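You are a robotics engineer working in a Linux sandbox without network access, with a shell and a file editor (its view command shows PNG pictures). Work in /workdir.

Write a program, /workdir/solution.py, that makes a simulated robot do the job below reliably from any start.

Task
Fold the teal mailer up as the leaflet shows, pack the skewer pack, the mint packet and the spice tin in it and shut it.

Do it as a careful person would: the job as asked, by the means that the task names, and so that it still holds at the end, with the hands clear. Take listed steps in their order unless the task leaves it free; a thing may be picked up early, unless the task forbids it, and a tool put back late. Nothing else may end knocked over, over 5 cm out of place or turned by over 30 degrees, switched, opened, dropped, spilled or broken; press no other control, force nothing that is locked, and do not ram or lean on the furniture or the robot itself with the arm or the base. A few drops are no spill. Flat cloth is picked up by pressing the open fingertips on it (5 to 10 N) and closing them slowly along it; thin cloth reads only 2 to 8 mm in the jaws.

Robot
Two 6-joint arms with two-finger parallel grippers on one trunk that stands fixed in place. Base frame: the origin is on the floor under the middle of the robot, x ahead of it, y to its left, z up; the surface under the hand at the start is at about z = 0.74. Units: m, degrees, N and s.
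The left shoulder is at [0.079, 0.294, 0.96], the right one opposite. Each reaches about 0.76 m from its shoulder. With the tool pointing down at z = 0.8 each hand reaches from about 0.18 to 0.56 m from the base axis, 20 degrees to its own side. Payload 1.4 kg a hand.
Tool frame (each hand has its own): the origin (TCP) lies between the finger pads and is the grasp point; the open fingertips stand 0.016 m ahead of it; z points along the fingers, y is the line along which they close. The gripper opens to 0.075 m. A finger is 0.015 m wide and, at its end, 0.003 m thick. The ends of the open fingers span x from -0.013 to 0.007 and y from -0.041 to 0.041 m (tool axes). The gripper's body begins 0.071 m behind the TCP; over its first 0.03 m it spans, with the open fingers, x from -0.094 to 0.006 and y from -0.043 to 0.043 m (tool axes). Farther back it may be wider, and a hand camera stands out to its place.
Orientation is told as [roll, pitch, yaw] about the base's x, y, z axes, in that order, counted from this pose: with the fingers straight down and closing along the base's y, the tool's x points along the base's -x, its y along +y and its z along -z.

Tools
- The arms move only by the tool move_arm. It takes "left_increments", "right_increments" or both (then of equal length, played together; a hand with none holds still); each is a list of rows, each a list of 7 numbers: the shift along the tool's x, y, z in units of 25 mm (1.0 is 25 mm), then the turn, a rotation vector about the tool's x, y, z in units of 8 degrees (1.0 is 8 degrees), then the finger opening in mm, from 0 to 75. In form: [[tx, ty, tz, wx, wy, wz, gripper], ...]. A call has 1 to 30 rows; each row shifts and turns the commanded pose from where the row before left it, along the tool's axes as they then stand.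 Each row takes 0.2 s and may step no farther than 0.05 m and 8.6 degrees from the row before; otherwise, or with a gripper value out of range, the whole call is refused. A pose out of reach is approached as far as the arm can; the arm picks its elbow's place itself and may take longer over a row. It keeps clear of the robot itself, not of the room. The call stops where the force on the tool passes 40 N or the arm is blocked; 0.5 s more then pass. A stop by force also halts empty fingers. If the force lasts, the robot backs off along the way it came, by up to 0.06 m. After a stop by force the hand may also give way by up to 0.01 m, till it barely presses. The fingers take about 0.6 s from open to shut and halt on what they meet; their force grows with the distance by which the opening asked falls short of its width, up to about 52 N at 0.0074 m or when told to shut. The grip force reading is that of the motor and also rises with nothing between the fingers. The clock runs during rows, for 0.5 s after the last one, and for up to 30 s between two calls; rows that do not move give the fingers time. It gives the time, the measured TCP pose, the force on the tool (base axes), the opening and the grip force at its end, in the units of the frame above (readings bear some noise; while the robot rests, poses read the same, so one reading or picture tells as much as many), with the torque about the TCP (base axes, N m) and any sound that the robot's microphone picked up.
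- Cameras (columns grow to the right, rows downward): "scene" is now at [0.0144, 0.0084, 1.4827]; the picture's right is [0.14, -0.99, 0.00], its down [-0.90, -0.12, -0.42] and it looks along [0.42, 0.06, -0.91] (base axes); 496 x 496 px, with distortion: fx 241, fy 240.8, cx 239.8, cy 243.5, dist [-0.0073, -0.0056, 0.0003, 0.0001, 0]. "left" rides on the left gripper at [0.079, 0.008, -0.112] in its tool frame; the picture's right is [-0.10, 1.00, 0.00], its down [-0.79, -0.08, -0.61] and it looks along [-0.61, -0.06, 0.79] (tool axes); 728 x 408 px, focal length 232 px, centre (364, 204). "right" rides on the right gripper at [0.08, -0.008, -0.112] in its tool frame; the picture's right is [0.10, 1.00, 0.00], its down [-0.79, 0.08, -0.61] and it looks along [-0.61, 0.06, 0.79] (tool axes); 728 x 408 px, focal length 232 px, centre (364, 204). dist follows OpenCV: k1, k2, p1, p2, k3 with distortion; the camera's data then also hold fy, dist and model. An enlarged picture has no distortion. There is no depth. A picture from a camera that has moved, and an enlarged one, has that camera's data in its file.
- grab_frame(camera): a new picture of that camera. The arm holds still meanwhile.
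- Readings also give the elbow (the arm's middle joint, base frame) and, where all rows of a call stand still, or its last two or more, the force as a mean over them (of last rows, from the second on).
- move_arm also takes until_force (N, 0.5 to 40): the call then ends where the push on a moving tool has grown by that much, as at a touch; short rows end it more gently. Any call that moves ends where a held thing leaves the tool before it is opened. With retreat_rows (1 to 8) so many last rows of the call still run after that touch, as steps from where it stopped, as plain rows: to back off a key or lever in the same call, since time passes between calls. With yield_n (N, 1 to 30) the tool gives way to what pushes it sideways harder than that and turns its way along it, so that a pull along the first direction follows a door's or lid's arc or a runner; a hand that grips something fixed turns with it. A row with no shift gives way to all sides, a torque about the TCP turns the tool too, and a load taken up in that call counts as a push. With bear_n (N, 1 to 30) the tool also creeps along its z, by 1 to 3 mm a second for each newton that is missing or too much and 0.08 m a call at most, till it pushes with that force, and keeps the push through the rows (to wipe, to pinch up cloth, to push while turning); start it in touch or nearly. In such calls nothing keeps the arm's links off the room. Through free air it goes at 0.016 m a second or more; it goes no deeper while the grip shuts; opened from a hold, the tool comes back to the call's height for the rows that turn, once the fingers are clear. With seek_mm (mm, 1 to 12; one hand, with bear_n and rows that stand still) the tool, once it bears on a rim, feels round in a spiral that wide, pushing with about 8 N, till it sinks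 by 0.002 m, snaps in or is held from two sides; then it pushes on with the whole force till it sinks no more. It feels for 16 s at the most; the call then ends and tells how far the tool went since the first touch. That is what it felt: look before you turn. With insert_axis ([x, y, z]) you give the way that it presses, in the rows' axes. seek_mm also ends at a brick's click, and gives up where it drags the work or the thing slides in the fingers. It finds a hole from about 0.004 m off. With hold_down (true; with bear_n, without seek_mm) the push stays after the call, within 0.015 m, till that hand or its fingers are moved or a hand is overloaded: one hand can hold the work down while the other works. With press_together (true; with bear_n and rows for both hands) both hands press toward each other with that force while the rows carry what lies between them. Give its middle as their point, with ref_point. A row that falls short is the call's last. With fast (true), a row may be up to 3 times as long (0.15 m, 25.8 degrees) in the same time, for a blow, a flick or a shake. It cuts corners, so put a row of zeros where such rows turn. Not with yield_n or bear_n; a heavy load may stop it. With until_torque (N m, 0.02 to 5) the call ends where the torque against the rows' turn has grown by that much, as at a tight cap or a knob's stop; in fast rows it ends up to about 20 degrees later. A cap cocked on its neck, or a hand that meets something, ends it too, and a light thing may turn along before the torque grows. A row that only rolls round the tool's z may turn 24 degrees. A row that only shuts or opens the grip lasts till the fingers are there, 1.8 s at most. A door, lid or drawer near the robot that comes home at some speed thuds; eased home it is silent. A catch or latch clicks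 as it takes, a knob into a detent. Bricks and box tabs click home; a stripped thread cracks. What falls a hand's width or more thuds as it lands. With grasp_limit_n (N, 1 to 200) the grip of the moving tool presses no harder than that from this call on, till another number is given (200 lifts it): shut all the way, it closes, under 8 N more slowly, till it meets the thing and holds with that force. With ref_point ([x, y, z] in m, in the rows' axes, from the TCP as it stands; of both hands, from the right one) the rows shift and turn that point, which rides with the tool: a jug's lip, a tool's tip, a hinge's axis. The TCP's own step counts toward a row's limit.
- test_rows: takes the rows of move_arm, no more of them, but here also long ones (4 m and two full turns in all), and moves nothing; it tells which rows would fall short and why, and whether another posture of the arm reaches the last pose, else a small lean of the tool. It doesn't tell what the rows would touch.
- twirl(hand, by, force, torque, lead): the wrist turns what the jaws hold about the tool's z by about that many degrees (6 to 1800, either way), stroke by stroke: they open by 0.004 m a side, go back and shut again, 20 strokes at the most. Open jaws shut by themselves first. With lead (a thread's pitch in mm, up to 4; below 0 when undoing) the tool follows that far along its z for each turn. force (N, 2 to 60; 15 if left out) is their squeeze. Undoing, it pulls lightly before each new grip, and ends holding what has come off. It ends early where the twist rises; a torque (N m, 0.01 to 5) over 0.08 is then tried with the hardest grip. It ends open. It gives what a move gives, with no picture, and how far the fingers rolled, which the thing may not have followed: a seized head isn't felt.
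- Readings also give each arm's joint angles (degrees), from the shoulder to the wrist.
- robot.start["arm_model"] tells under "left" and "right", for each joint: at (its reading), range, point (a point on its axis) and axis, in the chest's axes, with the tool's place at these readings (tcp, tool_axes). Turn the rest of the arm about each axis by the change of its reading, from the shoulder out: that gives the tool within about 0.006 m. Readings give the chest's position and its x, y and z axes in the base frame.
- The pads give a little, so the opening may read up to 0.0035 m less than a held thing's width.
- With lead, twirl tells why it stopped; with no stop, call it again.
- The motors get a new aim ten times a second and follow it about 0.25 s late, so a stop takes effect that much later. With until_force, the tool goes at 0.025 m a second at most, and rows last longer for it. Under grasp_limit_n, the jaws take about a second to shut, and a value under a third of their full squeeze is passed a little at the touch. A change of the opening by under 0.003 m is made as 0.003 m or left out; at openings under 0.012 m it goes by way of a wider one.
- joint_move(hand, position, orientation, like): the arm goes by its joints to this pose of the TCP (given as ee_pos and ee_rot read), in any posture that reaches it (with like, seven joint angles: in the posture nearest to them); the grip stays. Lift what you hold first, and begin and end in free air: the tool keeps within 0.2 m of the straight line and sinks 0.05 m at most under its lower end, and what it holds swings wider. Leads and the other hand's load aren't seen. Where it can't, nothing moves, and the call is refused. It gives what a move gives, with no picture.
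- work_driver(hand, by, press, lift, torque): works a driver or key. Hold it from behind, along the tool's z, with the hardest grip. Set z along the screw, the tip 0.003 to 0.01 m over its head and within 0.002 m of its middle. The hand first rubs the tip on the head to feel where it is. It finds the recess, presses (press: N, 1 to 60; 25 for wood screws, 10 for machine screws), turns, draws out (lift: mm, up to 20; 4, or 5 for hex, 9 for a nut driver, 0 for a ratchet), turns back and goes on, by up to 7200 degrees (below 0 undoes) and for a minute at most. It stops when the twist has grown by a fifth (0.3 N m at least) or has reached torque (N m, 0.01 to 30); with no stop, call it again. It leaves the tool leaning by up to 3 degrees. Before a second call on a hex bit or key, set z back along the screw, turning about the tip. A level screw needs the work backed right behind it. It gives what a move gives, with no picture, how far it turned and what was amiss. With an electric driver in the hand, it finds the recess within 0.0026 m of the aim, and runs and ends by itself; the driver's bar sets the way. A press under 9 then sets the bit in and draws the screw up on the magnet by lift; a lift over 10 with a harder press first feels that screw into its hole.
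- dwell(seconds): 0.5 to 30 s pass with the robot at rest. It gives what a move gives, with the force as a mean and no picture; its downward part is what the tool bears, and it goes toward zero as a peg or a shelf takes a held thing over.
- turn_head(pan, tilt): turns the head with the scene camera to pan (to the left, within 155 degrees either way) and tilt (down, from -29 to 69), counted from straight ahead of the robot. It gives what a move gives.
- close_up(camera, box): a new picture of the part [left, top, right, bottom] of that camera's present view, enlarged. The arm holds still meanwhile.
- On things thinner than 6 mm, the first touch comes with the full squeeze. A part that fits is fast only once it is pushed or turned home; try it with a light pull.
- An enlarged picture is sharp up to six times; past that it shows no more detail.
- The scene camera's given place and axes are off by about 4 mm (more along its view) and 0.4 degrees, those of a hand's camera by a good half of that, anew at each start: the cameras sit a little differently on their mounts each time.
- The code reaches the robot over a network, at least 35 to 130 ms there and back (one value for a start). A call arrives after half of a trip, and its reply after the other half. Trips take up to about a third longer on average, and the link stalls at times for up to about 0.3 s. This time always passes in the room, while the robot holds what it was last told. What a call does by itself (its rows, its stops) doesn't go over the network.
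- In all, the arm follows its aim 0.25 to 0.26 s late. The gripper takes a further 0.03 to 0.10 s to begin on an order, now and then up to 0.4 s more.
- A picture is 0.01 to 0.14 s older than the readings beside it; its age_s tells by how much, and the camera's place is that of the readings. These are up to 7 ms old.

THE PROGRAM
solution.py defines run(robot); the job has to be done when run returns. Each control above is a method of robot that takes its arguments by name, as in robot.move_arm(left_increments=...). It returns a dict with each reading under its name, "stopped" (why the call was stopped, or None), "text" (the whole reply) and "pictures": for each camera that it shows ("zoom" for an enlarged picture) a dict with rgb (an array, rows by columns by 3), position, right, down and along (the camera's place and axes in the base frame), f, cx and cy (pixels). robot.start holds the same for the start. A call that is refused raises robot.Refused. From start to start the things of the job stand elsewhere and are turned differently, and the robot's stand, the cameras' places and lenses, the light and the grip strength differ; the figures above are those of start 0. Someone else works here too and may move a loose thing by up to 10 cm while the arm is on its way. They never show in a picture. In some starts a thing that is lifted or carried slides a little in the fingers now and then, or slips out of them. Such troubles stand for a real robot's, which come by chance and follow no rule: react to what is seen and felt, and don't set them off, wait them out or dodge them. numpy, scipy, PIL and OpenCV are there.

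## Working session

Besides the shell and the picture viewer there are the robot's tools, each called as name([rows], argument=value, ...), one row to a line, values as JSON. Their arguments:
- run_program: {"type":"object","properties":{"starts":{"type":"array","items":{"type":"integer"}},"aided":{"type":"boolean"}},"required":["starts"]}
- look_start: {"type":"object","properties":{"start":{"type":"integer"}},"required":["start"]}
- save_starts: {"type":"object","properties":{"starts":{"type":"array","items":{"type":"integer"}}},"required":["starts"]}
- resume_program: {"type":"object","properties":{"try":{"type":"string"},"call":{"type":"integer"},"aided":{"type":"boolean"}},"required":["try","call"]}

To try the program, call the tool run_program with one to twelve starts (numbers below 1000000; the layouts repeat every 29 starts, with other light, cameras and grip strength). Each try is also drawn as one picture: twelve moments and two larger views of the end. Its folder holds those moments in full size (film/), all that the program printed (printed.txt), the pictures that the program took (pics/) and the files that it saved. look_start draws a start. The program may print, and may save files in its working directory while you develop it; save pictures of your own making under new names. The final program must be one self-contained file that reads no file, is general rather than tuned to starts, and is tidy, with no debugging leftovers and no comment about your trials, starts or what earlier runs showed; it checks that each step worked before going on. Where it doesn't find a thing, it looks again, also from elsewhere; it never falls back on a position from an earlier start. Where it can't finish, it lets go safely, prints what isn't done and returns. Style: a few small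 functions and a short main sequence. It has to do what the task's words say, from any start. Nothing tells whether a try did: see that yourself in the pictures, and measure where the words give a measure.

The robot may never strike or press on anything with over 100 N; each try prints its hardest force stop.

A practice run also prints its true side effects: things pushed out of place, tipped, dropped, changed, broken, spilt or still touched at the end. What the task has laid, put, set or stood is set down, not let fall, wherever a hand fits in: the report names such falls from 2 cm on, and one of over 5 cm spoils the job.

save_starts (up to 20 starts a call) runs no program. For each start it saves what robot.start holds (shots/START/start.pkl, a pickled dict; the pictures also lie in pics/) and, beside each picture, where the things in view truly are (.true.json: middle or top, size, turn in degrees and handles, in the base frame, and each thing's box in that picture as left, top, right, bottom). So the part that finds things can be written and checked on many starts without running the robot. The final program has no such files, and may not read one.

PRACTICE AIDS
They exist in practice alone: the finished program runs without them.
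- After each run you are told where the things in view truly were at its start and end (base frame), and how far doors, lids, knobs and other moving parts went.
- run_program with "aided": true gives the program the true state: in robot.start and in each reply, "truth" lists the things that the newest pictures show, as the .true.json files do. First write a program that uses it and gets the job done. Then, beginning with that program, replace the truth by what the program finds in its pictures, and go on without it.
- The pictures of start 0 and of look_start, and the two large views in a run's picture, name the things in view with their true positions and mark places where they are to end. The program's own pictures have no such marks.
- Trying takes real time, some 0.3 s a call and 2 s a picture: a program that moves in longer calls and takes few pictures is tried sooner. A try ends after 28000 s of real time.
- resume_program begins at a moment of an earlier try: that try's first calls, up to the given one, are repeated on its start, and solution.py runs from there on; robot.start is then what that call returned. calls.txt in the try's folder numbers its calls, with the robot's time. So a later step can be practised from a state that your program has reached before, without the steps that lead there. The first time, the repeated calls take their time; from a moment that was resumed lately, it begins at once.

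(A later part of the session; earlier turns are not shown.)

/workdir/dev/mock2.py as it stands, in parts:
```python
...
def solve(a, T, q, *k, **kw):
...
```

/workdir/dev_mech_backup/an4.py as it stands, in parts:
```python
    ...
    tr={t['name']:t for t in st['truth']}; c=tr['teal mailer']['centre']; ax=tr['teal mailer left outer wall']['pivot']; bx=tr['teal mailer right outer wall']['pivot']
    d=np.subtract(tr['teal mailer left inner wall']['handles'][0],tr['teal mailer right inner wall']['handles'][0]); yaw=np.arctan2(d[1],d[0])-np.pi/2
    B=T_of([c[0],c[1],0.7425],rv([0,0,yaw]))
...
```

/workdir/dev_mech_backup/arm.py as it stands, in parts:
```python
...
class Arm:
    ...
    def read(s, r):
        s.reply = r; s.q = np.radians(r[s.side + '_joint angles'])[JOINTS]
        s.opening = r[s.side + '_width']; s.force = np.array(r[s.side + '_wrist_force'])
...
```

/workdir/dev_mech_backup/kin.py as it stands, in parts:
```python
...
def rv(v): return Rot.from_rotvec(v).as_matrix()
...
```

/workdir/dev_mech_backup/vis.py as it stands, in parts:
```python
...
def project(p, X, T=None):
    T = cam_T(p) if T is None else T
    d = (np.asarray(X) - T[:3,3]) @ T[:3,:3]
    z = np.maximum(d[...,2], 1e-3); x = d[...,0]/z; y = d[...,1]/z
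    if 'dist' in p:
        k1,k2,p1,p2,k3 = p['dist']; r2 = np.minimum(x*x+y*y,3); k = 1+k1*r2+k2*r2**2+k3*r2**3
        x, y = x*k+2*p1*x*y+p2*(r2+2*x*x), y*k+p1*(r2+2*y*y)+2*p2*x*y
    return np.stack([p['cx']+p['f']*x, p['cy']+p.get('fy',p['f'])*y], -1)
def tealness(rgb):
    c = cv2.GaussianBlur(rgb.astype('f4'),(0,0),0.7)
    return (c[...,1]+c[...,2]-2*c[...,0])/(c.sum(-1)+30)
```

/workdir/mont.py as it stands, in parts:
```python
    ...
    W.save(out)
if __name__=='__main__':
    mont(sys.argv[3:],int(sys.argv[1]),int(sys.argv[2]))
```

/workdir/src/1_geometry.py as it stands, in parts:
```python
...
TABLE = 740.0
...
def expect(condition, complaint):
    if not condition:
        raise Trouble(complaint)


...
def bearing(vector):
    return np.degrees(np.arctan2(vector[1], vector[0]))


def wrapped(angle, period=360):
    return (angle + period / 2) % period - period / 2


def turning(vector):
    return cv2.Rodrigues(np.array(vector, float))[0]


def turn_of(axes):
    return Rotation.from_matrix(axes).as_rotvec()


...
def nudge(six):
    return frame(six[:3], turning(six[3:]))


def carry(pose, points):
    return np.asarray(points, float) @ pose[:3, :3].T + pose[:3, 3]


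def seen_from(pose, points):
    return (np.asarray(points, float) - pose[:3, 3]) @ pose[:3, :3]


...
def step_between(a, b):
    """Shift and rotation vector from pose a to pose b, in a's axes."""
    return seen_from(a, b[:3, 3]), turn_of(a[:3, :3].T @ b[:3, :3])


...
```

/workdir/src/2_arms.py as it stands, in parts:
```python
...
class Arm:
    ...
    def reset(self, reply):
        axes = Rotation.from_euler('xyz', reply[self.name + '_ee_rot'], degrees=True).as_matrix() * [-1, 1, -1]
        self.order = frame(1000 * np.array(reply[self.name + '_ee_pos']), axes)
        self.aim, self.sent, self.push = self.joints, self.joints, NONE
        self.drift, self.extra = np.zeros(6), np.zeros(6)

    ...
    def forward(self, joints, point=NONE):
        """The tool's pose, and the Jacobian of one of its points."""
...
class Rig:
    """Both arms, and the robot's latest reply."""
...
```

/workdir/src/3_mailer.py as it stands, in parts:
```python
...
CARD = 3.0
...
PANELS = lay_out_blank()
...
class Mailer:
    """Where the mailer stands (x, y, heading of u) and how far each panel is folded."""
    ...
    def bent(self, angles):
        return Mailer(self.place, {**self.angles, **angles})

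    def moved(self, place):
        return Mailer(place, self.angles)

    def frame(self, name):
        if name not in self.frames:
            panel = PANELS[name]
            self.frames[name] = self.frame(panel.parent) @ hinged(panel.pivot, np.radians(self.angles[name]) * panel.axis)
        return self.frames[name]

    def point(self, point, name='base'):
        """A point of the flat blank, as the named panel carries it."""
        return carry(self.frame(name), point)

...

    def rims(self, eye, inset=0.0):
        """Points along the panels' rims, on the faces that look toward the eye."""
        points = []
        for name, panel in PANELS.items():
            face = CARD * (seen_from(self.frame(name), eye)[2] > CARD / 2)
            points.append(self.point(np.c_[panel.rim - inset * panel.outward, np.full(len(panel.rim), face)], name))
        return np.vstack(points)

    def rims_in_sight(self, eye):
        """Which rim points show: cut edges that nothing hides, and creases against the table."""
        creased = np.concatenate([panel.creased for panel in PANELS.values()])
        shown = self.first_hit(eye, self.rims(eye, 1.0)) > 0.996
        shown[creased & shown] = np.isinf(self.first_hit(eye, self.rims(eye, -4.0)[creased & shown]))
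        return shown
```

View /tmp/m.png

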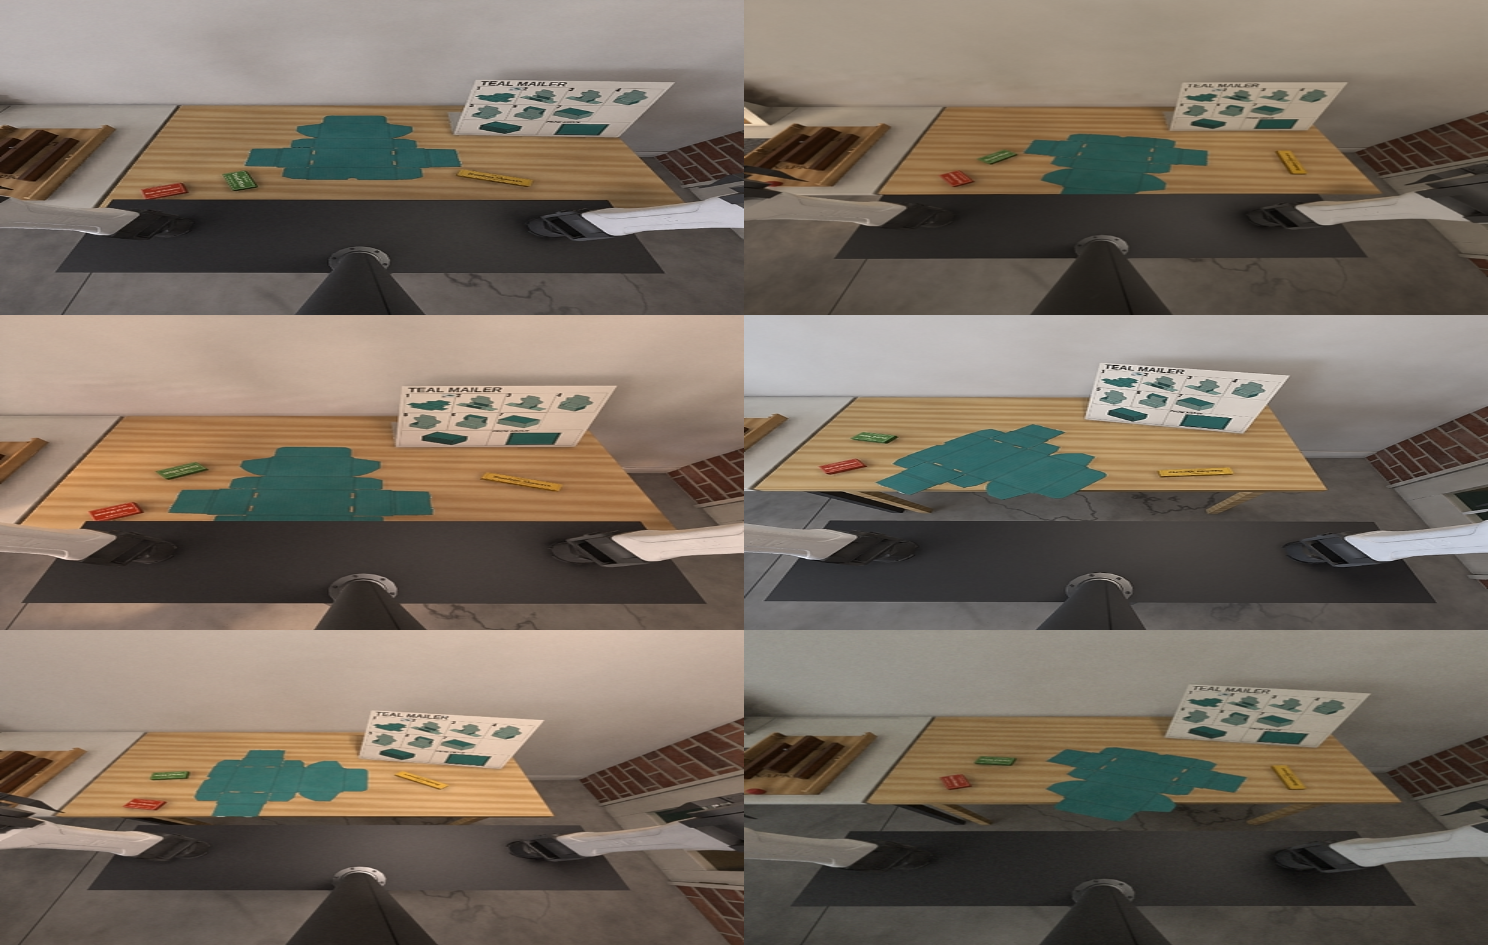

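```bash
cd /workdir && python3 - <<'P'
import pickle,numpy as np,cv2
ims=[]
for n in (12,23):
    d=pickle.load(open(f'runs/063_start{n}/data.pkl','rb'))
    ims.append(d['zooms'][2]['pictures']['zoom']['rgb'][...,::-1]); ims.append(cv2.resize(d['wide']['pictures']['zoom']['rgb'][80:245,240:450,::-1],None,fx=3.006,fy=3.006,interpolation=cv2.INTER_CUBIC)[:496])
cv2.imwrite('/tmp/m.png',np.vstack([np.hstack(ims[i:i+2]) for i in (0,2)]))
P
```

```text
(no output)
```

View /tmp/m.png

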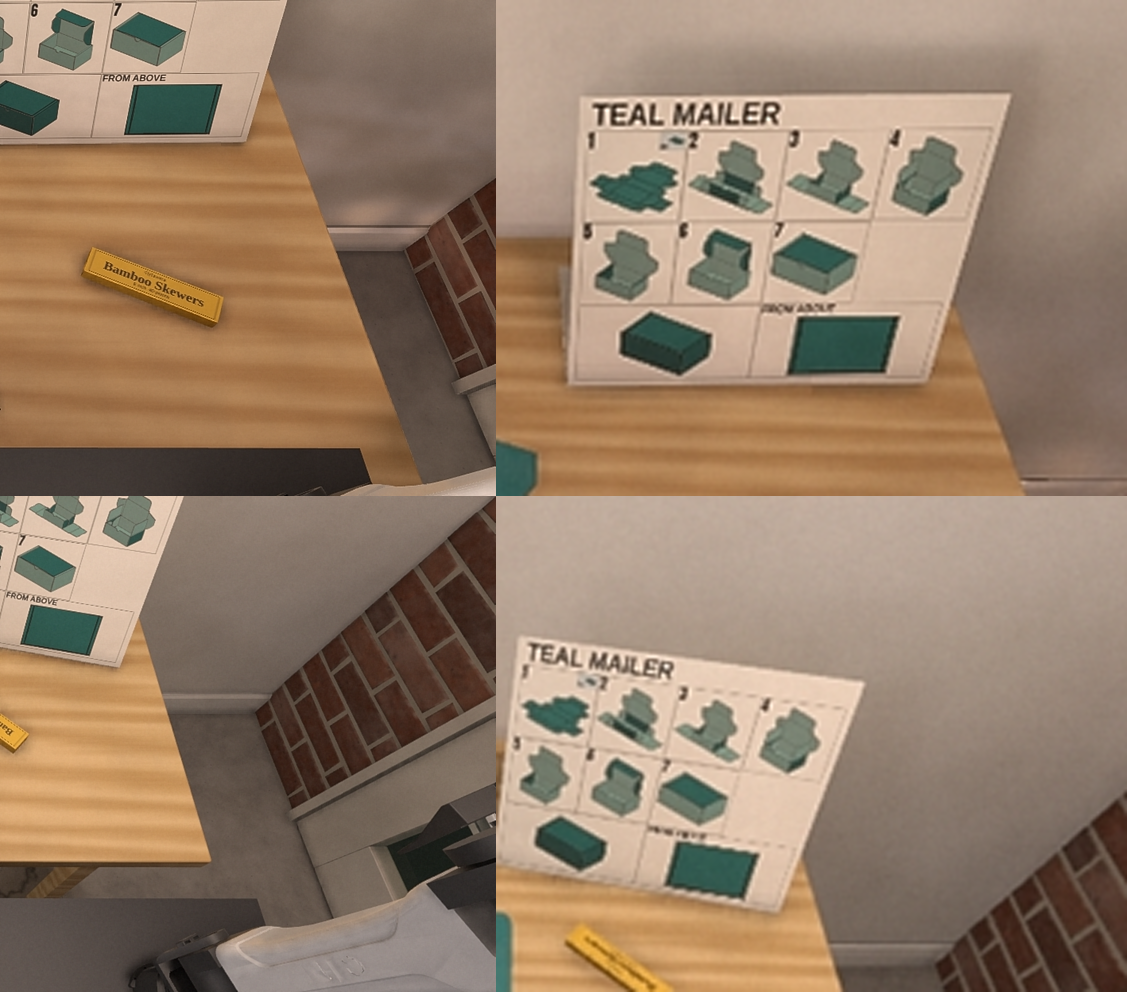

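```bash
cd /workdir && cat > dev/leaf.py <<'P'
import pickle,numpy as np,cv2,sys
sys.path.insert(0,'dev')
from kin import *
exec(open('dev/vis.py').read())
from scipy.ndimage import map_coordinates
from scipy.optimize import minimize
np.set_printoptions(precision=3,suppress=True,linewidth=200)
d=pickle.load(open('runs/063_start12/data.pkl','rb')); p=d['wide']['pictures']['zoom']
def ground(u,v,z):
    r=p['along']+p['right']*(u-p['cx'])/p['f']+p['down']*(v-p['cy'])/p['f']; return p['position']+r*(z-p['position'][2])/r[2]
C=np.array([ground(240+(u-496)/3.006,80+v/3.006,z) for u,v,z in ((583,95,1.005),(1010,94,1.005),(568,384,.742),(930,382,.742))]); print(C)
R0=rv([0,0,np.radians(1)]); c0=np.array([.688,-.287,0]); L=(C-c0)@R0; print(L)
a,b=np.meshgrid(np.linspace(.02,.98,50),np.linspace(.02,.98,36)); a=a.ravel()[:,None]; b=b.ravel()[:,None]
P=(L[0]*(1-a)+L[1]*a)*(1-b)+(L[2]*(1-a)+L[3]*a)*b
def tl(rgb,s):
    c=rgb.astype('f4'); t=(np.minimum(c[...,1],c[...,2])-c[...,0]); m=(t>2).astype('f4'); return cv2.GaussianBlur(m,(0,0),s)
def samp(p,im,X): uv=project(p,X)-.5; return map_coordinates(im,uv.T[::-1],order=1)
ref=samp(p,tl(p['rgb'],1.5),P@R0.T+c0); ref-=ref.mean()
out={}
for n in range(29):
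    s=pickle.load(open(f'shots/{n}/start.pkl','rb')); q=s['pictures']['scene']; im=tl(q['rgb'],1.5)
    def f(x):
        v=samp(q,im,P@rv([0,0,np.radians(x[2])]).T+[x[0]/100,x[1]/100,0]); return -(v@ref)/np.sqrt(((v-v.mean())**2).sum()+3)/np.linalg.norm(ref)
    G=sorted((f(x),x) for x in [(x,y,t) for x in np.arange(62,98,2) for y in np.arange(-48,-4,2) for t in (-12,-4,4,12)])[:6]
    r=min((minimize(f,g[1],method='Nelder-Mead',options=dict(initial_simplex=np.array(g[1])+np.vstack([np.zeros(3),np.diag([1,1,3])]))) for g in G),key=lambda r:r.fun); x=r.x
    B=L[2:]@rv([0,0,np.radians(x[2])]).T+[x[0]/100,x[1]/100,0]; print(n,round(-r.fun,2),x.round(),'front corners',B[:,:2].ravel()); out[n]=(x,-r.fun)
pickle.dump(out,open('dev/leaflets.pkl','wb'))
P
python3 dev/leaf.py
```

```text
[[ 0.739 -0.086  1.005]
 [ 0.74  -0.501  1.005]
 [ 0.59  -0.086  0.742]
 [ 0.593 -0.511  0.742]]
[[ 0.054  0.2    1.005]
 [ 0.048 -0.215  1.005]
 [-0.094  0.203  0.742]
 [-0.099 -0.222  0.742]]
0 0.57 [ 92. -27.  16.] front corners [ 0.773 -0.105  0.885 -0.514]
1 0.34 [ 86. -38.  -4.] front corners [ 0.783 -0.172  0.752 -0.595]
2 0.54 [ 75. -24.   2.] front corners [ 0.655 -0.039  0.662 -0.464]
3 0.63 [ 83. -29.  -4.] front corners [ 0.755 -0.082  0.718 -0.505]
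4 0.57 [92. -2. 29.] front corners [ 0.744  0.107  0.947 -0.266]
5 0.58 [ 96. -18.  24.] front corners [ 0.787 -0.036  0.954 -0.426]
6 0.42 [ 60.  -5. -13.] front corners [ 0.552  0.166  0.455 -0.248]
7 0.41 [ 82. -22.  33.] front corners [ 0.629 -0.101  0.855 -0.46 ]
8 0.33 [ 62. -22. -28.] front corners [ 0.634 -0.001  0.431 -0.375]
9 0.45 [ 93. -46.  30.] front corners [ 0.751 -0.335  0.957 -0.707]
10 0.47 [ 82. -38. -16.] front corners [ 0.787 -0.161  0.664 -0.567]
11 0.46 [ 60. -25. -32.] front corners [ 0.626 -0.031  0.399 -0.39 ]
12 0.56 [89. -6. 27.] front corners [ 0.718  0.078  0.909 -0.302]
13 0.43 [ 68. -36.  14.] front corners [ 0.543 -0.189  0.64  -0.602]
14 0.65 [ 85. -17. -17.] front corners [ 0.821  0.048  0.689 -0.356]
15 0.57 [ 97. -11.  25.] front corners [ 0.795  0.035  0.969 -0.352]
16 0.96 [ 90. -22.   0.] front corners [ 0.802 -0.022  0.798 -0.446]
17 0.57 [ 68. -38. -17.] front corners [ 0.649 -0.159  0.521 -0.564]
18 0.56 [102. -19.  -1.] front corners [ 0.931  0.017  0.919 -0.407]
19 0.47 [ 64. -38.  20.] front corners [ 0.483 -0.226  0.625 -0.626]
20 0.56 [ 77. -34.  -2.] front corners [ 0.682 -0.135  0.661 -0.559]
21 0.62 [ 77. -31.  -6.] front corners [ 0.697 -0.102  0.65  -0.524]
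22 0.39 [ 83. -34.   3.] front corners [ 0.727 -0.147  0.745 -0.571]
23 0.45 [ 72. -22. -12.] front corners [ 0.665  0.002  0.572 -0.412]
24 0.83 [ 86. -39. -12.] front corners [ 0.813 -0.176  0.718 -0.59 ]
25 0.45 [ 73. -35. -12.] front corners [ 0.676 -0.128  0.582 -0.542]
26 0.57 [ 95. -21.  21.] front corners [ 0.788 -0.05   0.933 -0.449]
27 0.42 [ 87. -17.  37.] front corners [ 0.669 -0.065  0.919 -0.409]
28 0.97 [ 79. -34.  -8.] front corners [ 0.726 -0.129  0.665 -0.549]
```

```bash
cd /workdir; cat > dev/an12.py <<'P'
import pickle,numpy as np,cv2,sys,json
sys.path.insert(0,'dev')
from kin import *
exec(open('dev/vis.py').read())
np.set_printoptions(precision=2,suppress=True,linewidth=200)
import matplotlib; matplotlib.use('Agg'); import matplotlib.pyplot as plt
P
python3 - <<'P'
import pickle,numpy as np,cv2,sys,json
sys.path.insert(0,'dev')
from kin import *
exec(open('dev/vis.py').read())
np.set_printoptions(precision=2,suppress=True,linewidth=200)
def feat(c):
    l=np.log(c.astype('f4')+8); return np.stack([l[...,0]-l[...,1],l[...,1]-l[...,2],l[...,1]],-1)
acc={}
for n in range(29):
    s=pickle.load(open(f'shots/{n}/start.pkl','rb')); p=s['pictures']['scene']; F=feat(cv2.GaussianBlur(p['rgb'],(0,0),.7))
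    T={t['name']:t for t in json.load(open(f'shots/{n}/pics/000_scene.true.json'))['things']}
    def at(X): uv=project(p,X).astype(int).clip(0,495); return F[uv[:,1],uv[:,0]]
    g=np.stack(np.meshgrid(np.linspace(.3,.6,30),np.linspace(-.5,.5,90)),-1).reshape(-1,2); W=at(np.c_[g,0*g[:,0]+.74]); W=W[(W[:,1]>0.2)&(W[:,0]>0.05)]; w=np.median(W,0)
    acc.setdefault('woodabs',[]).append(w[None]); acc.setdefault('wood',[]).append(W-w)
    g=np.stack(np.meshgrid(np.linspace(-.35,.35,9),np.linspace(-.3,.3,5)),-1).reshape(-1,2)
    for k in ('teal mailer','skewer pack','mint packet','spice tin'):
        if k in T:
            t=T[k]; X=np.c_[g*t['size'][:2],0*g[:,0]+t['size'][2]/2]@rv([0,0,np.radians(t['yaw'])]).T+t['centre']; v=at(X)-w
            v=v[np.abs(v[:,:2]+w[:2]).max(1)>.22]
            if len(v)>30: acc.setdefault(k,[]).append(v)
    acc.setdefault('plate',[]).append(at(np.array([[.1,y,.74] for y in (-.1,0.1,.2)]))-w)
    if n in (16,28,24,14):
        x=pickle.load(open('dev/leaflets.pkl','rb'))[n][0]; acc.setdefault('leaflet',[]).append(at(np.array([[-.09,y,.746] for y in np.linspace(-.18,.18,20)])@rv([0,0,np.radians(x[2])]).T+[x[0]/100,x[1]/100,0])-w)
for k,v in acc.items():
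    v=np.vstack(v); print(k,*[np.percentile(v[:,i],[1,10,50,90,99]) for i in range(3)])
P
```

```text
woodabs [0.19 0.2  0.24 0.27 0.3 ] [0.31 0.34 0.38 0.41 0.44] [4.53 4.68 4.78 4.91 5.07]
wood [-0.14 -0.04  0.    0.04  0.43] [-0.15 -0.06  0.    0.05  0.53] [-1.   -0.28  0.    0.12  0.21]
skewer pack [-0.02  0.02  0.04  0.08  0.11] [0.07 0.37 0.48 0.65 0.83] [-0.43 -0.23  0.    0.11  0.18]
mint packet [-0.52 -0.48 -0.41 -0.34 -0.22] [-0.08 -0.02  0.08  0.18  0.32] [-1.17 -0.34 -0.14  0.04  0.17]
spice tin [0.16 0.34 0.51 0.68 0.8 ] [-0.24 -0.15 -0.08  0.06  0.22] [-1.22 -0.87 -0.62 -0.34 -0.15]
plate [-0.24 -0.2  -0.18 -0.15 -0.14] [-0.38 -0.36 -0.34 -0.32 -0.3 ] [-1.06 -0.99 -0.9  -0.67 -0.52]
teal mailer [-0.92 -0.88 -0.83 -0.77 -0.54] [-0.37 -0.34 -0.33 -0.31 -0.29] [-0.77 -0.56 -0.31 -0.2  -0.15]
leaflet [-0.25 -0.2  -0.16 -0.13 -0.12] [-0.32 -0.31 -0.27 -0.25 -0.24] [-0.74 -0.14  0.15  0.26  0.48]
```

```bash
cd /workdir && cat > src/4_vision.py <<'E'

# ---------------------------------------------------------------- pictures

CELL = 4.0
CHART = np.stack(np.meshgrid(np.arange(100, 900, CELL), np.arange(-760, 760, CELL), TABLE, indexing='ij'), -1)[:, :, 0]


def cells(points):
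    """(column, row) of points on the chart of the table."""
    return ((np.asarray(points)[..., :2] - CHART[0, 0, :2]) / CELL)[..., ::-1]


def stencil(polygons):
    chart = np.zeros(CHART.shape[:2], np.uint8)
    for polygon in polygons:
        cv2.fillPoly(chart, [np.int32(8 * cells(polygon))], 1, shift=3)
    return chart


def sample(image, pixels):
    pixels = np.float32(pixels).reshape(-1, np.shape(pixels)[-2], 2)
    return cv2.remap(np.float32(image), pixels[..., 0], pixels[..., 1], cv2.INTER_LINEAR).squeeze()


def camera_of(picture):
    axes = np.array([picture['right'], picture['down'], picture['along']]).T
    return frame(1000 * np.array(picture['position']), turning(turn_of(axes)))


class View:
    """A picture, its camera, and the edges in it where teal meets wood or the brown cut edge of the card."""

    def __init__(self, picture, correction=np.zeros(6)):
        self.camera = camera_of(picture) @ nudge(correction)
        self.focal, self.centre = picture['f'], np.array([picture['cx'], picture['cy']]) - 0.5
        self.size = picture['rgb'].shape[1::-1]
        red, green, blue = np.moveaxis(np.log(cv2.GaussianBlur(np.float32(picture['rgb']), (0, 0), 0.7) + 8), -1, 0)
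        self.redness, self.yellowness, self.tealness = red - green, green - blue, blue - red
        self.teal = (self.tealness > 0.22) & (self.redness < -0.15)
        self.wood = (self.yellowness > 0.22) & (self.redness > 0.08)
        self.edges, self.normals = self.find_edges()

    def find_edges(self):
        rows, columns = np.nonzero(self.teal > cv2.erode(np.uint8(self.teal), cv2.getStructuringElement(cv2.MORPH_CROSS, (3, 3))))
        slope = np.stack(np.gradient(cv2.GaussianBlur(self.tealness, (0, 0), 1.2))[::-1], -1)[rows, columns]
        steep = np.linalg.norm(slope, axis=1, keepdims=True) + 1e-6
        normals = -slope / steep
        edges = np.c_[columns, rows] + normals * np.minimum((self.tealness[rows, columns, None] - 0.1) / (1.6 * steep), 1.5)
        edges, normals = np.vstack([edges, [[-99, -99]] * 2]), np.vstack([normals, [[1, 0]] * 2])
        warm = np.min([sample(self.tealness, edges + out * normals) for out in (1, 2.5)], 0) < -0.3
        return edges[warm], normals[warm]

    def pixels(self, points):
        seen = seen_from(self.camera, points)
        return self.centre + self.focal * seen[..., :2] / np.maximum(seen[..., 2:], 1)

    def ground(self, points, height=0.0):
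        """Where the sight lines through points meet the level `height` over the table."""
        eye = self.camera[:3, 3]
        return eye + (points - eye) * (TABLE + height - eye[2]) / (points[..., 2:] - eye[2])

    def spots(self, pixels, height=0.0):
        return self.ground(carry(self.camera, np.c_[pixels - self.centre, np.full(len(pixels), self.focal)]), height)

    def chart(self, image):
        return sample(image, self.pixels(CHART))


def corners(box, name):
    flat = PANELS[name].corners
    return box.point(np.c_[flat, np.full(len(flat), CARD / 2)], name)


def match(view, box, gate):
    """Pair the picture's edge points with rim points of the mailer that lie within `gate` pixels and run alike.

    Gives the rim points' numbers, the edge points, the rims' normals and each pair's weight."""
    eye = view.camera[:3, 3]
    shown = np.flatnonzero(box.rims_in_sight(eye))
    rim, inside = view.pixels(box.rims(eye)[shown]), view.pixels(box.rims(eye, 1.0)[shown])
    normals = (view.pixels(box.rims(eye, 0, 1.0)[shown]) - rim)[:, ::-1] * [1, -1]
    normals *= np.sign((normals * (rim - inside)).sum(1, keepdims=True)) / (np.linalg.norm(normals, axis=1, keepdims=True) + 1e-9)
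    reach = gate + 3
    far, nearest = cKDTree(np.c_[rim, reach * normals]).query(np.c_[view.edges, reach * view.normals], distance_upper_bound=reach)
    nearest, edges = nearest[np.isfinite(far)], view.edges[np.isfinite(far)]
    miss = ((rim[nearest] - edges) * normals[nearest]).sum(1)
    return shown[nearest], edges, normals[nearest], 1 / (1 + (2.5 * miss / gate) ** 2)


def explained(view, box, gate=3):
    return match(view, box, gate)[3].sum()


def align(view, state, guess, spread, gates):
    """Fit numbers to the picture's edges. state(numbers) places the view's camera and gives the mailer.

    Gives the numbers and their covariance."""
    numbers, spread = np.array(guess, float), np.array(spread, float)
    for gate in gates:
        rims, edges, normals, weight = match(view, state(numbers), gate)

        def misses(trial):
            points = state(trial).rims(view.camera[:3, 3])[rims]
            return ((view.pixels(points) - edges) * normals).sum(1)

        now, weight = misses(numbers), weight / gate ** 2
        slopes = np.array([misses(numbers + change) - now for change in np.diag(spread / 1000)]) * 1000
        covariance = np.linalg.inv(slopes * weight @ slopes.T + np.eye(len(spread)))
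        numbers -= spread * (covariance @ (slopes * weight @ now + (numbers - guess) / spread))
    state(numbers)
    return numbers, covariance * np.outer(spread, spread)


def rough_place(view, box, turns):
    """The place at which the mailer's outline covers most teal and least wood."""
    score, found = np.pad(view.chart(1.0 * view.teal - view.wood), 80), []
    for turn in turns:
        trial = box.moved(box.place + [0, 0, turn])
        shape = np.float32(stencil([view.ground(corners(trial, name)) for name in PANELS]))
        _, best, _, (column, row) = cv2.minMaxLoc(cv2.matchTemplate(score, shape, cv2.TM_CCORR))
        found.append((best, *(trial.place + [CELL * (row - 80), CELL * (column - 80), 0])))
    return box.moved(max(found)[1:])


def fit_mailer(view, box, loose):
    """Fit the mailer's place, and the angles of the `loose` panels, each within about the degrees given."""
    def state(numbers):
        return box.moved(numbers[:3]).bent(dict(zip(loose, numbers[3:])))

    numbers, spread = np.r_[box.place, [box.angles[name] for name in loose]], np.r_[20, 20, 8, list(loose.values())]
    numbers = align(view, state, numbers, np.r_[spread[:3], np.minimum(spread[3:], 1)], (12, 8, 5))[0]
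    for i in np.flatnonzero(spread[3:] > 3) + 3:
        changes = np.arange(0, 2 * spread[i], 3)
        trials = [(explained(view, state(numbers + change * np.eye(len(numbers))[i])) - 4 * (change / spread[i]) ** 2, change)
                  for change in np.r_[changes, -changes[1:]]]
        numbers[i] += max(trials)[1]
    return state(align(view, state, numbers, np.minimum(spread, 4), (5, 3, 2, 2))[0])


def find_mailer(view, box, loose, turns=range(-30, 31, 6)):
    """The mailer as the view shows it, be it where it was or elsewhere."""
    found, other = fit_mailer(view, box, loose), rough_place(view, box, turns)
    if (np.abs(other.place - found.place) > [12, 12, 6]).any():
        other = fit_mailer(view, other, loose)
        found = other if explained(view, other) > 1.1 * explained(view, found) else found
    return found.moved([*found.place[:2], wrapped(found.place[2])])


def sight_camera(view, box, guess):
    """The pose from which a hand's camera truly sees the mailer, and its covariance (in the camera's axes)."""
    def state(six):
        view.camera = guess @ nudge(six)
        return box

    covariance = align(view, state, np.zeros(6), [20] * 3 + [0.1] * 3, (60, 45, 30, 20, 12, 8, 5, 3, 2, 2))[1]
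    return view.camera, covariance


def calibrate(rig, box, shots):
    """Find the joints' offsets, and the flat blank's place as the arms reckon it, from (arm, joints, view) shots."""
    mounts = [np.linalg.inv(arm.forward(joints)[0]) @ view.camera for arm, joints, view in shots]
    spread = np.r_[5, 5, 1, np.tile([0.06] * 6 + [2.5] * 3 + [0.005] * 3, 2)]
    unsteady = np.diag([1.5] * 3 + [0.005] * 3) ** 2

    def cameras(numbers):
        own = dict(zip(rig.arms, numbers[3:].reshape(2, 12)))
        into_blank = box.frame('base') @ np.linalg.inv(box.moved(box.place + numbers[:3]).frame('base'))
        return [into_blank @ arm.forward(joints + own[arm][:6])[0] @ mount @ nudge(own[arm][6:])
                for (arm, joints, _), mount in zip(shots, mounts)]

    def misses(numbers):
        return np.concatenate([np.linalg.solve(np.linalg.cholesky(covariance + unsteady), np.concatenate(step_between(seen, camera)))
                               for (seen, covariance), camera in zip(sights, cameras(numbers))] + [numbers / spread])

    numbers = np.zeros(len(spread))
    for _ in range(2):
        sights = [sight_camera(view, box, camera) for (_, _, view), camera in zip(shots, cameras(numbers))]
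        fit = least_squares(misses, numbers, x_scale=spread, loss='cauchy', f_scale=2.5, max_nfev=25)
        numbers = fit.x
    expect(np.median(np.abs(fit.fun)) < 1.5, 'the hand cameras do not agree on the blank')
    rig.left.offsets, rig.right.offsets = numbers[3:9], numbers[15:21]
    return box.moved(box.place + numbers[:3])

E
python3 - <<'P'
s=open('/workdir/src/3_mailer.py').read()
s=s.replace('''    def rims(self, eye, inset=0.0):
        """Points along the panels' rims, on the faces that look toward the eye."""''','''    def rims(self, eye, inset=0.0, along=0.0):
        """Points along the panels' rims, on the faces that look toward the eye."""''')
s=s.replace('''            points.append(self.point(np.c_[panel.rim - inset * panel.outward, np.full(len(panel.rim), face)], name))''','''            rim = panel.rim + panel.outward @ [[-inset, along], [-along, -inset]]
            points.append(self.point(np.c_[rim, np.full(len(rim), face)], name))''')
open('/workdir/src/3_mailer.py','w').write(s)
P
cat > dev/t1.py <<'P'
import pickle,time,glob,sys
for f in sorted(glob.glob('/workdir/src/[1-4]*.py')): exec(open(f).read())
np.set_printoptions(precision=1,suppress=True,linewidth=200)
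def overlay(view,pic,box):
    im=cv2.resize(pic['rgb'][...,::-1],None,fx=2,fy=2); eye=view.camera[:3,3]
    for u,v in view.edges*2+.5: im[int(round(v))%im.shape[0],int(round(u))%im.shape[1]]=(0,255,255)
    for u,v in view.pixels(box.rims(eye)[box.rims_in_sight(eye)])*2+.5:
        if abs(u)<9999 and abs(v)<9999: cv2.circle(im,(int(round(u)),int(round(v))),1,(0,0,255),-1)
    return im
def true_place(d):
    T={t['name']:t for t in d['wide']['truth']}; m=T['teal mailer']; H=[]
    for r in [d['wide'],d['start']]+[p[2] for p in d['pics']]: T.update({t['name']:t for t in r['truth']})
    v=np.subtract(T['teal mailer left inner wall']['handles'][0],T['teal mailer right inner wall']['handles'][0])
    return np.array([1000*m['centre'][0],1000*m['centre'][1],wrapped(bearing(v)-90)]),T
class R: pass
if __name__=='__main__':
  ims=[]
  for n in (0,6,12,14,23,24):
    d=pickle.load(open(f'/workdir/runs/063_start{n}/data.pkl','rb')); tp,T=true_place(d); t0=time.time()
    pic=d['wide']['pictures']['zoom']; v=View(pic); box=find_mailer(v,Mailer([450,80,0]),{},range(0,360,6)); print(n,tp,'wide',box.place-tp,round(explained(v,box)),len(v.edges),round(time.time()-t0,1))
    pic=d['zooms'][0]['pictures']['zoom']; v=View(pic); box=find_mailer(v,box,{}); print('  zoom',box.place-tp,round(explained(v,box)),len(v.edges),round(time.time()-t0,1))
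    if n in (0,14): ims.append(overlay(v,pic,box))
    r=R(); r.start=d['start']; rig=Rig(r); shots=[]
    for name,reply,p in d['pics']:
        rig.reply=reply; arm=getattr(rig,name); shots.append((arm,arm.joints,View(p['pictures'][name])))
    b2=calibrate(rig,box,shots); print('  cal',b2.place-tp,np.degrees(rig.left.offsets),np.degrees(rig.right.offsets),round(time.time()-t0,1))
    print('  ',[f'{explained(v,box)/len(v.edges):.2f}' for _,_,v in shots])
  cv2.imwrite('/tmp/m.png',np.hstack(ims))
P
python3 dev/t1.py
```

```text
0 [424.   16.   -0.4] wide [ 4.9 -1.2 -0.1] 374 426 0.3
  zoom [ 4.8 -1.3 -0.1] 937 1171 0.5
  cal [11.6 -5.8 -1. ] [ 1.  -0.8  0.7 -4.6  0.3 -1.2] [-0.5 -0.3  0.1 -1.2  1.6  2.3] 4.9
   ['0.89', '0.88', '0.90', '0.95', '0.90', '0.95', '0.92', '0.95', '0.91', '0.92', '0.91', '0.93', '0.87', '0.89', '0.87', '0.85', '0.93', '0.92', '0.95', '0.93']
6 [460.  -41.  169.6] wide [4.5 2.9 0.5] 232 338 0.3
  zoom [5.6 2.6 0.1] 743 963 0.4
  cal [7.  6.8 1.1] [-1.8  0.3 -0.4  1.1 -1.1  1.9] [ 0.6 -1.3  1.  -3.2 -0.5 -0.9] 4.9
   ['0.81', '0.71', '0.82', '0.67', '0.79', '0.66', '0.73', '0.83', '0.77', '0.81', '0.72', '0.74', '0.84', '0.85', '0.76', '0.69', '0.75', '0.70', '0.75', '0.80']
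12 [276.  117.   -0.9] wide [-6.7 -6.4  0. ] 253 400 0.3
  zoom [-3.8 -6.5  0. ] 569 1114 0.5
  cal [-2.1  2.4  1.1] [-1.4  0.1 -0.   1.9 -0.  -2.5] [ 1.4 -0.8  0.9 -2.   1.8  3. ] 4.9
   ['0.64', '0.83', '0.61', '0.76', '0.70', '0.79', '0.91', '0.93', '0.93', '0.97', '0.66', '0.94', '0.85', '0.82', '0.75', '0.93', '0.80', '0.88', '0.91', '0.88']
14 [ 544.   289.  -126.3] wide [-8.   0.5 -0.6] 250 330 0.4
  zoom [-6.9  1.3 -0.4] 438 603 0.5
  cal [-3.7 -0.6 -0.4] [ 0.2 -0.2  0.2  0.5  0.5  1.6] [-1.9 -1.5  3.2 -1.4 -2.8  2.1] 5.4
   ['0.62', '0.81', '0.81', '0.79', '0.75', '0.81', '0.80', '0.78', '0.80', '0.78', '0.73', '0.83', '0.81', '0.87', '0.71', '0.90', '0.81', '0.80', '0.88', '0.87']
23 [488.  293.  -91.1] wide [ 5.5 -0.3  0.5] 194 351 0.4
  zoom [4.2 0.7 0.2] 561 799 0.5
  cal [-2.   5.1  0.3] [-0.3  0.6 -0.7  1.3  2.  -1.5] [-0.2 -0.2 -0.3  0.7 -0.2  0.8] 5.3
   ['0.86', '0.86', '0.91', '0.87', '0.93', '0.82', '0.91', '0.87', '0.91', '0.84', '0.67', '0.94', '0.71', '0.91', '0.91', '0.87', '0.83', '0.90', '0.85', '0.88']
24 [ 553.  -102.   154.3] wide [-4.8  2.5  0.7] 216 322 0.4
  zoom [-2.4  0.7  0.2] 609 905 0.5
  cal [-3.1 -5.3 -0.5] [ 0.9 -1.2  2.3 -2.7  1.7  2.1] [-0.7  0.   0.2  1.5 -0.  -0.5] 5.5
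   ['0.70', '0.86', '0.77', '0.79', '0.73', '0.71', '0.77', '0.88', '0.72', '0.76', '0.80', '0.88', '0.86', '0.88', '0.74', '0.83', '0.74', '0.83', '0.81', '0.80']
```

View /tmp/m.png

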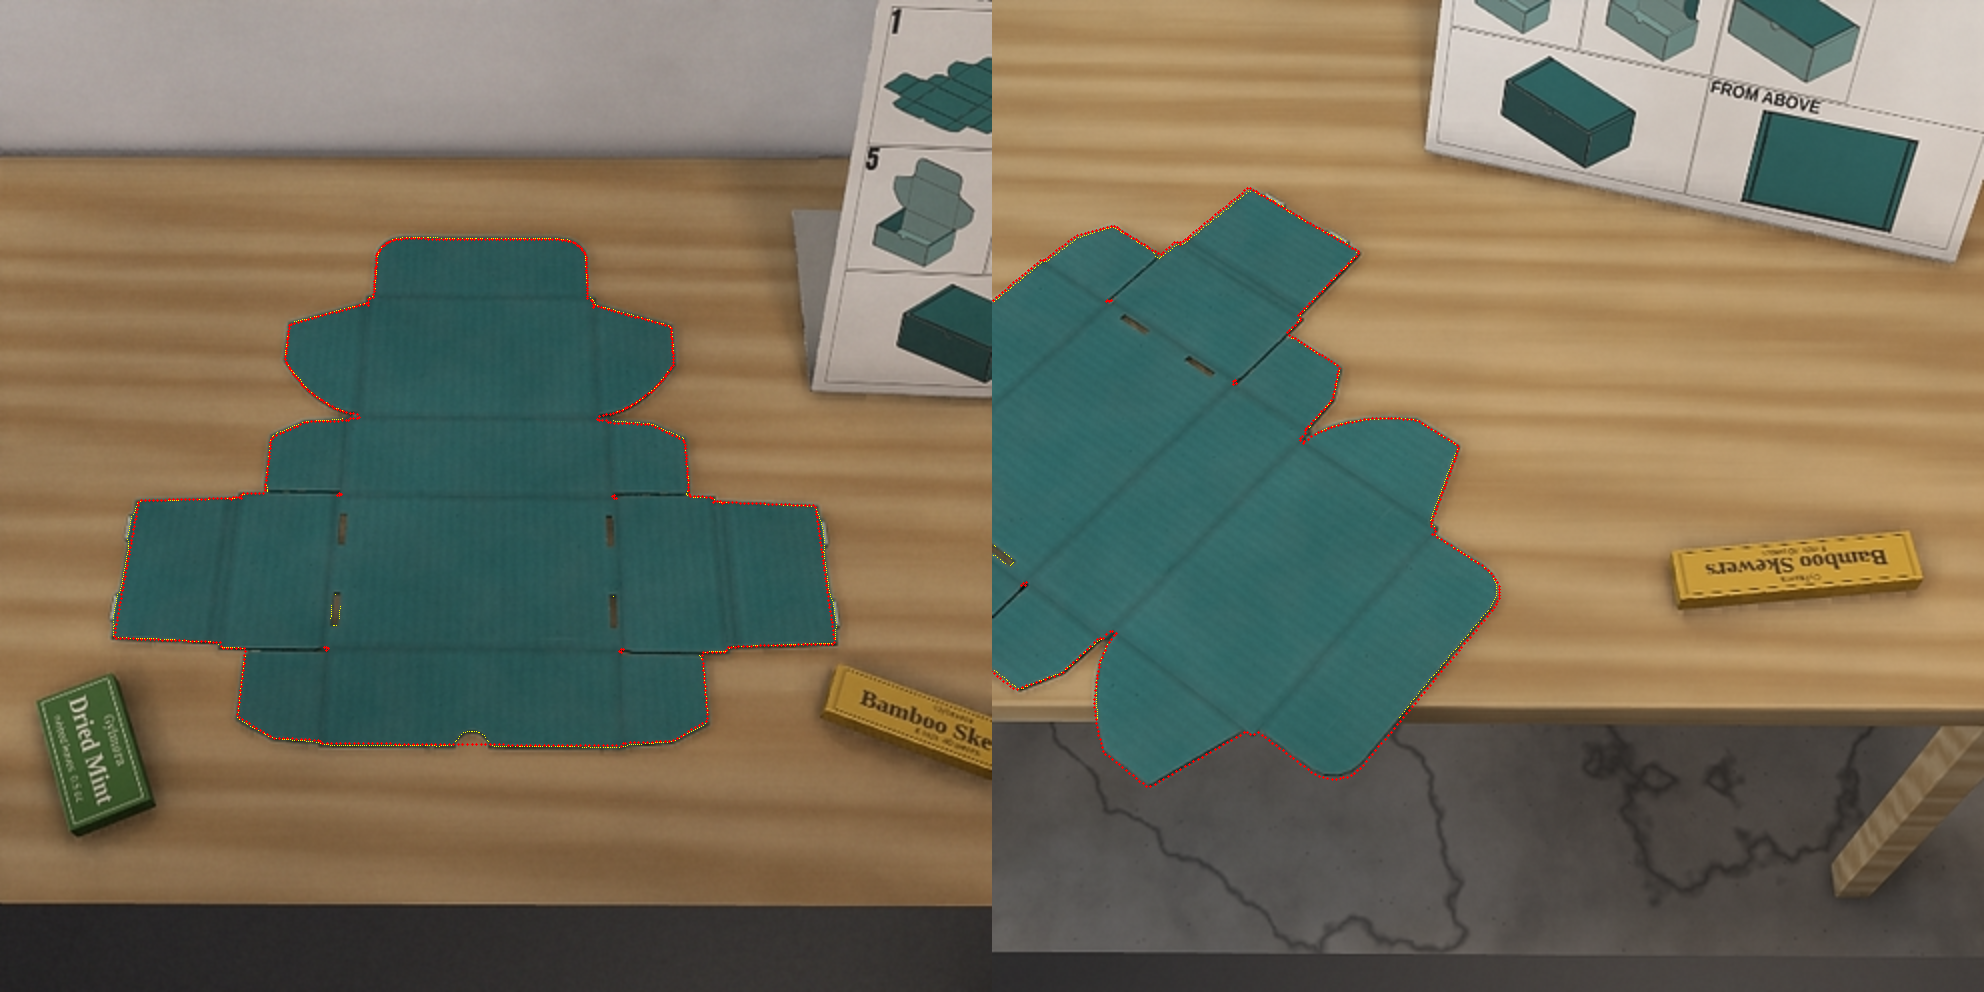

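```bash
cd /workdir && cat > dev/t2.py <<'P'
exec(open('/workdir/dev/t1.py').read().split("if __name__")[0])
D=[]
for n in (0,6,12,14,23,24):
    d=pickle.load(open(f'/workdir/runs/063_start{n}/data.pkl','rb')); tp,T=true_place(d); box=Mailer(tp)
    r=R(); r.start=d['start']; rig=Rig(r); prev={a.name:None for a in rig.arms}
    for name,reply,p in d['pics']:
        rig.reply=reply; arm=getattr(rig,name); v=View(p['pictures'][name]); c0=v.camera.copy(); q=arm.joints
        cam,cov=sight_camera(v,box,c0); cam,cov=sight_camera(v,box,cam)
        E=arm.forward(q)[0]; arm.reset(reply)
        D.append(dict(n=n,name=name,q=q,prev=prev[name],c0=c0,cam=cam,cov=cov,start={k:x for k,x in d['start'].items() if k!='pictures'},read=arm.order,F=reply[name+'_wrist_force'])); prev[name]=q
        if n in (0,): print(n,name,np.degrees(q),'fk-read',step_between(E,arm.order)[0],'mount',(np.linalg.inv(arm.order)@c0)[:3,3],'d',cam[:3,3]-c0[:3,3],np.degrees(turn_of(cam[:3,:3]@c0[:3,:3].T)),'sd',np.sqrt(np.diag(cov))*[1,1,1,57,57,57])
pickle.dump(D,open('/tmp/D.pkl','wb'))
P
python3 dev/t2.py
```

```text
0 left [ 27.9   5.5 103.9  65.6  90.8   7.4] fk-read [ 0.2 -0.4  0.1] mount [  80.5    7.3 -112.3] d [-9.2  1.5 -8.1] [-2.  -4.2 -1.1] sd [1.2 1.2 0.6 0.1 0.1 0.1]
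0 right [ 27.9   4.9 104.7  65.2  90.7   7.6] fk-read [ 0.5 -0.3 -0.1] mount [  78.8   -8.4 -111.7] d [-7.7  4.8 -1.7] [-0.5 -1.8 -2.3] sd [1.2 1.3 0.8 0.2 0.2 0.1]
0 left [ 21.1  13.3 110.   36.5  75.1 -64.5] fk-read [-0.2 -0.2 -0.2] mount [  78.3    8.8 -111.5] d [-3.8 -2.1  5.2] [-0.9 -4.8 -0.6] sd [0.6 0.4 0.3 0.1 0.1 0.1]
0 right [ 21.2  13.3 110.2  36.5  75.  -64.5] fk-read [ 0.5 -0.1 -0.6] mount [  78.7  -11.5 -110.3] d [-9.7 -0.   3.5] [-0.6 -0.9 -2.3] sd [0.5 0.5 0.4 0.1 0.1 0.1]
0 left [ 22.6  23.7  94.   56.3  76.3 -67.3] fk-read [-0.5 -0.   0.1] mount [  79.2    6.3 -112.6] d [-2.7 -1.6  1.9] [-1.4 -4.7 -0.8] sd [0.5 0.4 0.3 0.1 0.1 0.1]
0 right [ 22.5  23.8  93.9  56.1  76.2 -67. ] fk-read [ 0.6  0.4 -0. ] mount [  79.9   -7.1 -112. ] d [-8.  -1.   4.2] [-0.8 -1.2 -2.4] sd [0.5 0.6 0.4 0.1 0.1 0.1]
0 left [ 13.8   8.9 119.6  17.4  97.6  10.9] fk-read [ 0.3 -0.6 -0. ] mount [  80.5    6.7 -112.8] d [-7.   1.9 -1.8] [-0.4 -4.3 -1.5] sd [1.1 1.3 1.1 0.1 0.2 0.1]
0 right [ 13.9   9.1 119.1  17.9  97.4  10.8] fk-read [ 0.6 -0.1 -0.2] mount [  78.7   -6.8 -111.3] d [-5.5  6.5 -1. ] [ 0.4 -1.4 -1.8] sd [0.9 1.2 1.2 0.1 0.2 0.1]
0 left [  6.2  22.7 110.   10.   64.4  30.1] fk-read [ 0.3 -0.4  0.1] mount [  79.6    6.  -112.8] d [-10.3   2.3  -6.7] [ 0.4 -5.3 -1.1] sd [0.9 0.6 0.4 0.1 0.1 0.1]
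0 right [  6.2  22.7 109.8  10.1  64.4  30. ] fk-read [ 0.1 -0.  -0.1] mount [  78.6   -6.8 -111.7] d [-5.5  5.9  0.4] [-0.1 -0.5 -1.8] sd [0.9 0.7 0.5 0.1 0.2 0.1]
0 left [ -6.1  19.6 118.7  19.8  45.4  28.5] fk-read [ 0.2 -0.   0.2] mount [  81.5    7.5 -113.3] d [-12.1   1.6  -8.8] [ 1.3 -5.4 -0.5] sd [0.8 0.6 0.3 0.1 0.1 0.1]
0 right [ -6.1  19.6 118.5  20.   45.5  28.4] fk-read [0.2 0.2 0. ] mount [  80.6   -7.9 -114.2] d [-3.9  5.5  1.7] [-0.5  0.3 -1.7] sd [0.9 0.7 0.4 0.1 0.1 0.1]
0 left [  4.2  12.8 122.1  34.5  41.  -15.6] fk-read [-0.1 -0.  -0. ] mount [  80.7    7.2 -111.8] d [-3.8  2.9 -9.8] [-0.1 -5.6 -0.6] sd [0.4 0.4 0.2 0.1 0.1 0.1]
0 right [  4.   13.  121.7  35.   40.9 -16.1] fk-read [ 0.1  0.1 -0.1] mount [  79.7   -9.3 -112.2] d [-5.5  1.9  0.8] [-1.   0.1 -1.7] sd [0.5 0.5 0.2 0.1 0.1 0.1]
0 left [ 13.9  -6.1 126.6  44.9  88.2  63.4] fk-read [-0.  -0.3  0.1] mount [  81.1    7.9 -112.3] d [-13.4   1.   -4.4] [-1.  -5.  -1.4] sd [1.  0.9 1.  0.1 0.1 0.1]
0 right [ 13.8  -6.2 126.7  44.8  88.1  63.2] fk-read [ 0.2 -0.4  0.3] mount [  79.4   -7.  -112. ] d [-1.8  4.2 -2.3] [-0.5 -1.7 -2.1] sd [0.7 1.  1.  0.1 0.1 0.1]
0 left [ 27.6  -2.7 126.8  45.8  87.7 -86.6] fk-read [-0.3  0.5 -0.1] mount [  78.     7.6 -112.7] d [-4.7 -4.2  6.2] [-1.7 -4.3 -0.8] sd [0.5 0.6 0.6 0.1 0.1 0.1]
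0 right [ 27.9  -2.5 126.6  45.9  87.9 -86.4] fk-read [0.2 0.2 0.1] mount [  79.8   -9.6 -111.8] d [-8.3 -2.   4.5] [-0.4 -1.4 -2.5] sd [0.4 0.6 0.6 0.1 0.1 0.1]
0 left [  8.1  24.4  98.7  19.7  76.4 -18.5] fk-read [-0.2  0.3 -0.3] mount [  79.9    5.6 -112.3] d [-7.6  2.3  4.1] [ 0.7 -4.7 -1. ] sd [0.7 1.7 0.9 0.2 0.1 0.1]
0 right [  8.1  24.1  99.3  19.3  76.  -18.5] fk-read [ 0.2 -0.4 -0.1] mount [  77.9   -6.2 -111.6] d [-10.4   5.5   4.2] [ 0.  -0.6 -2.1] sd [0.7 1.7 1.3 0.2 0.1 0.1]
```

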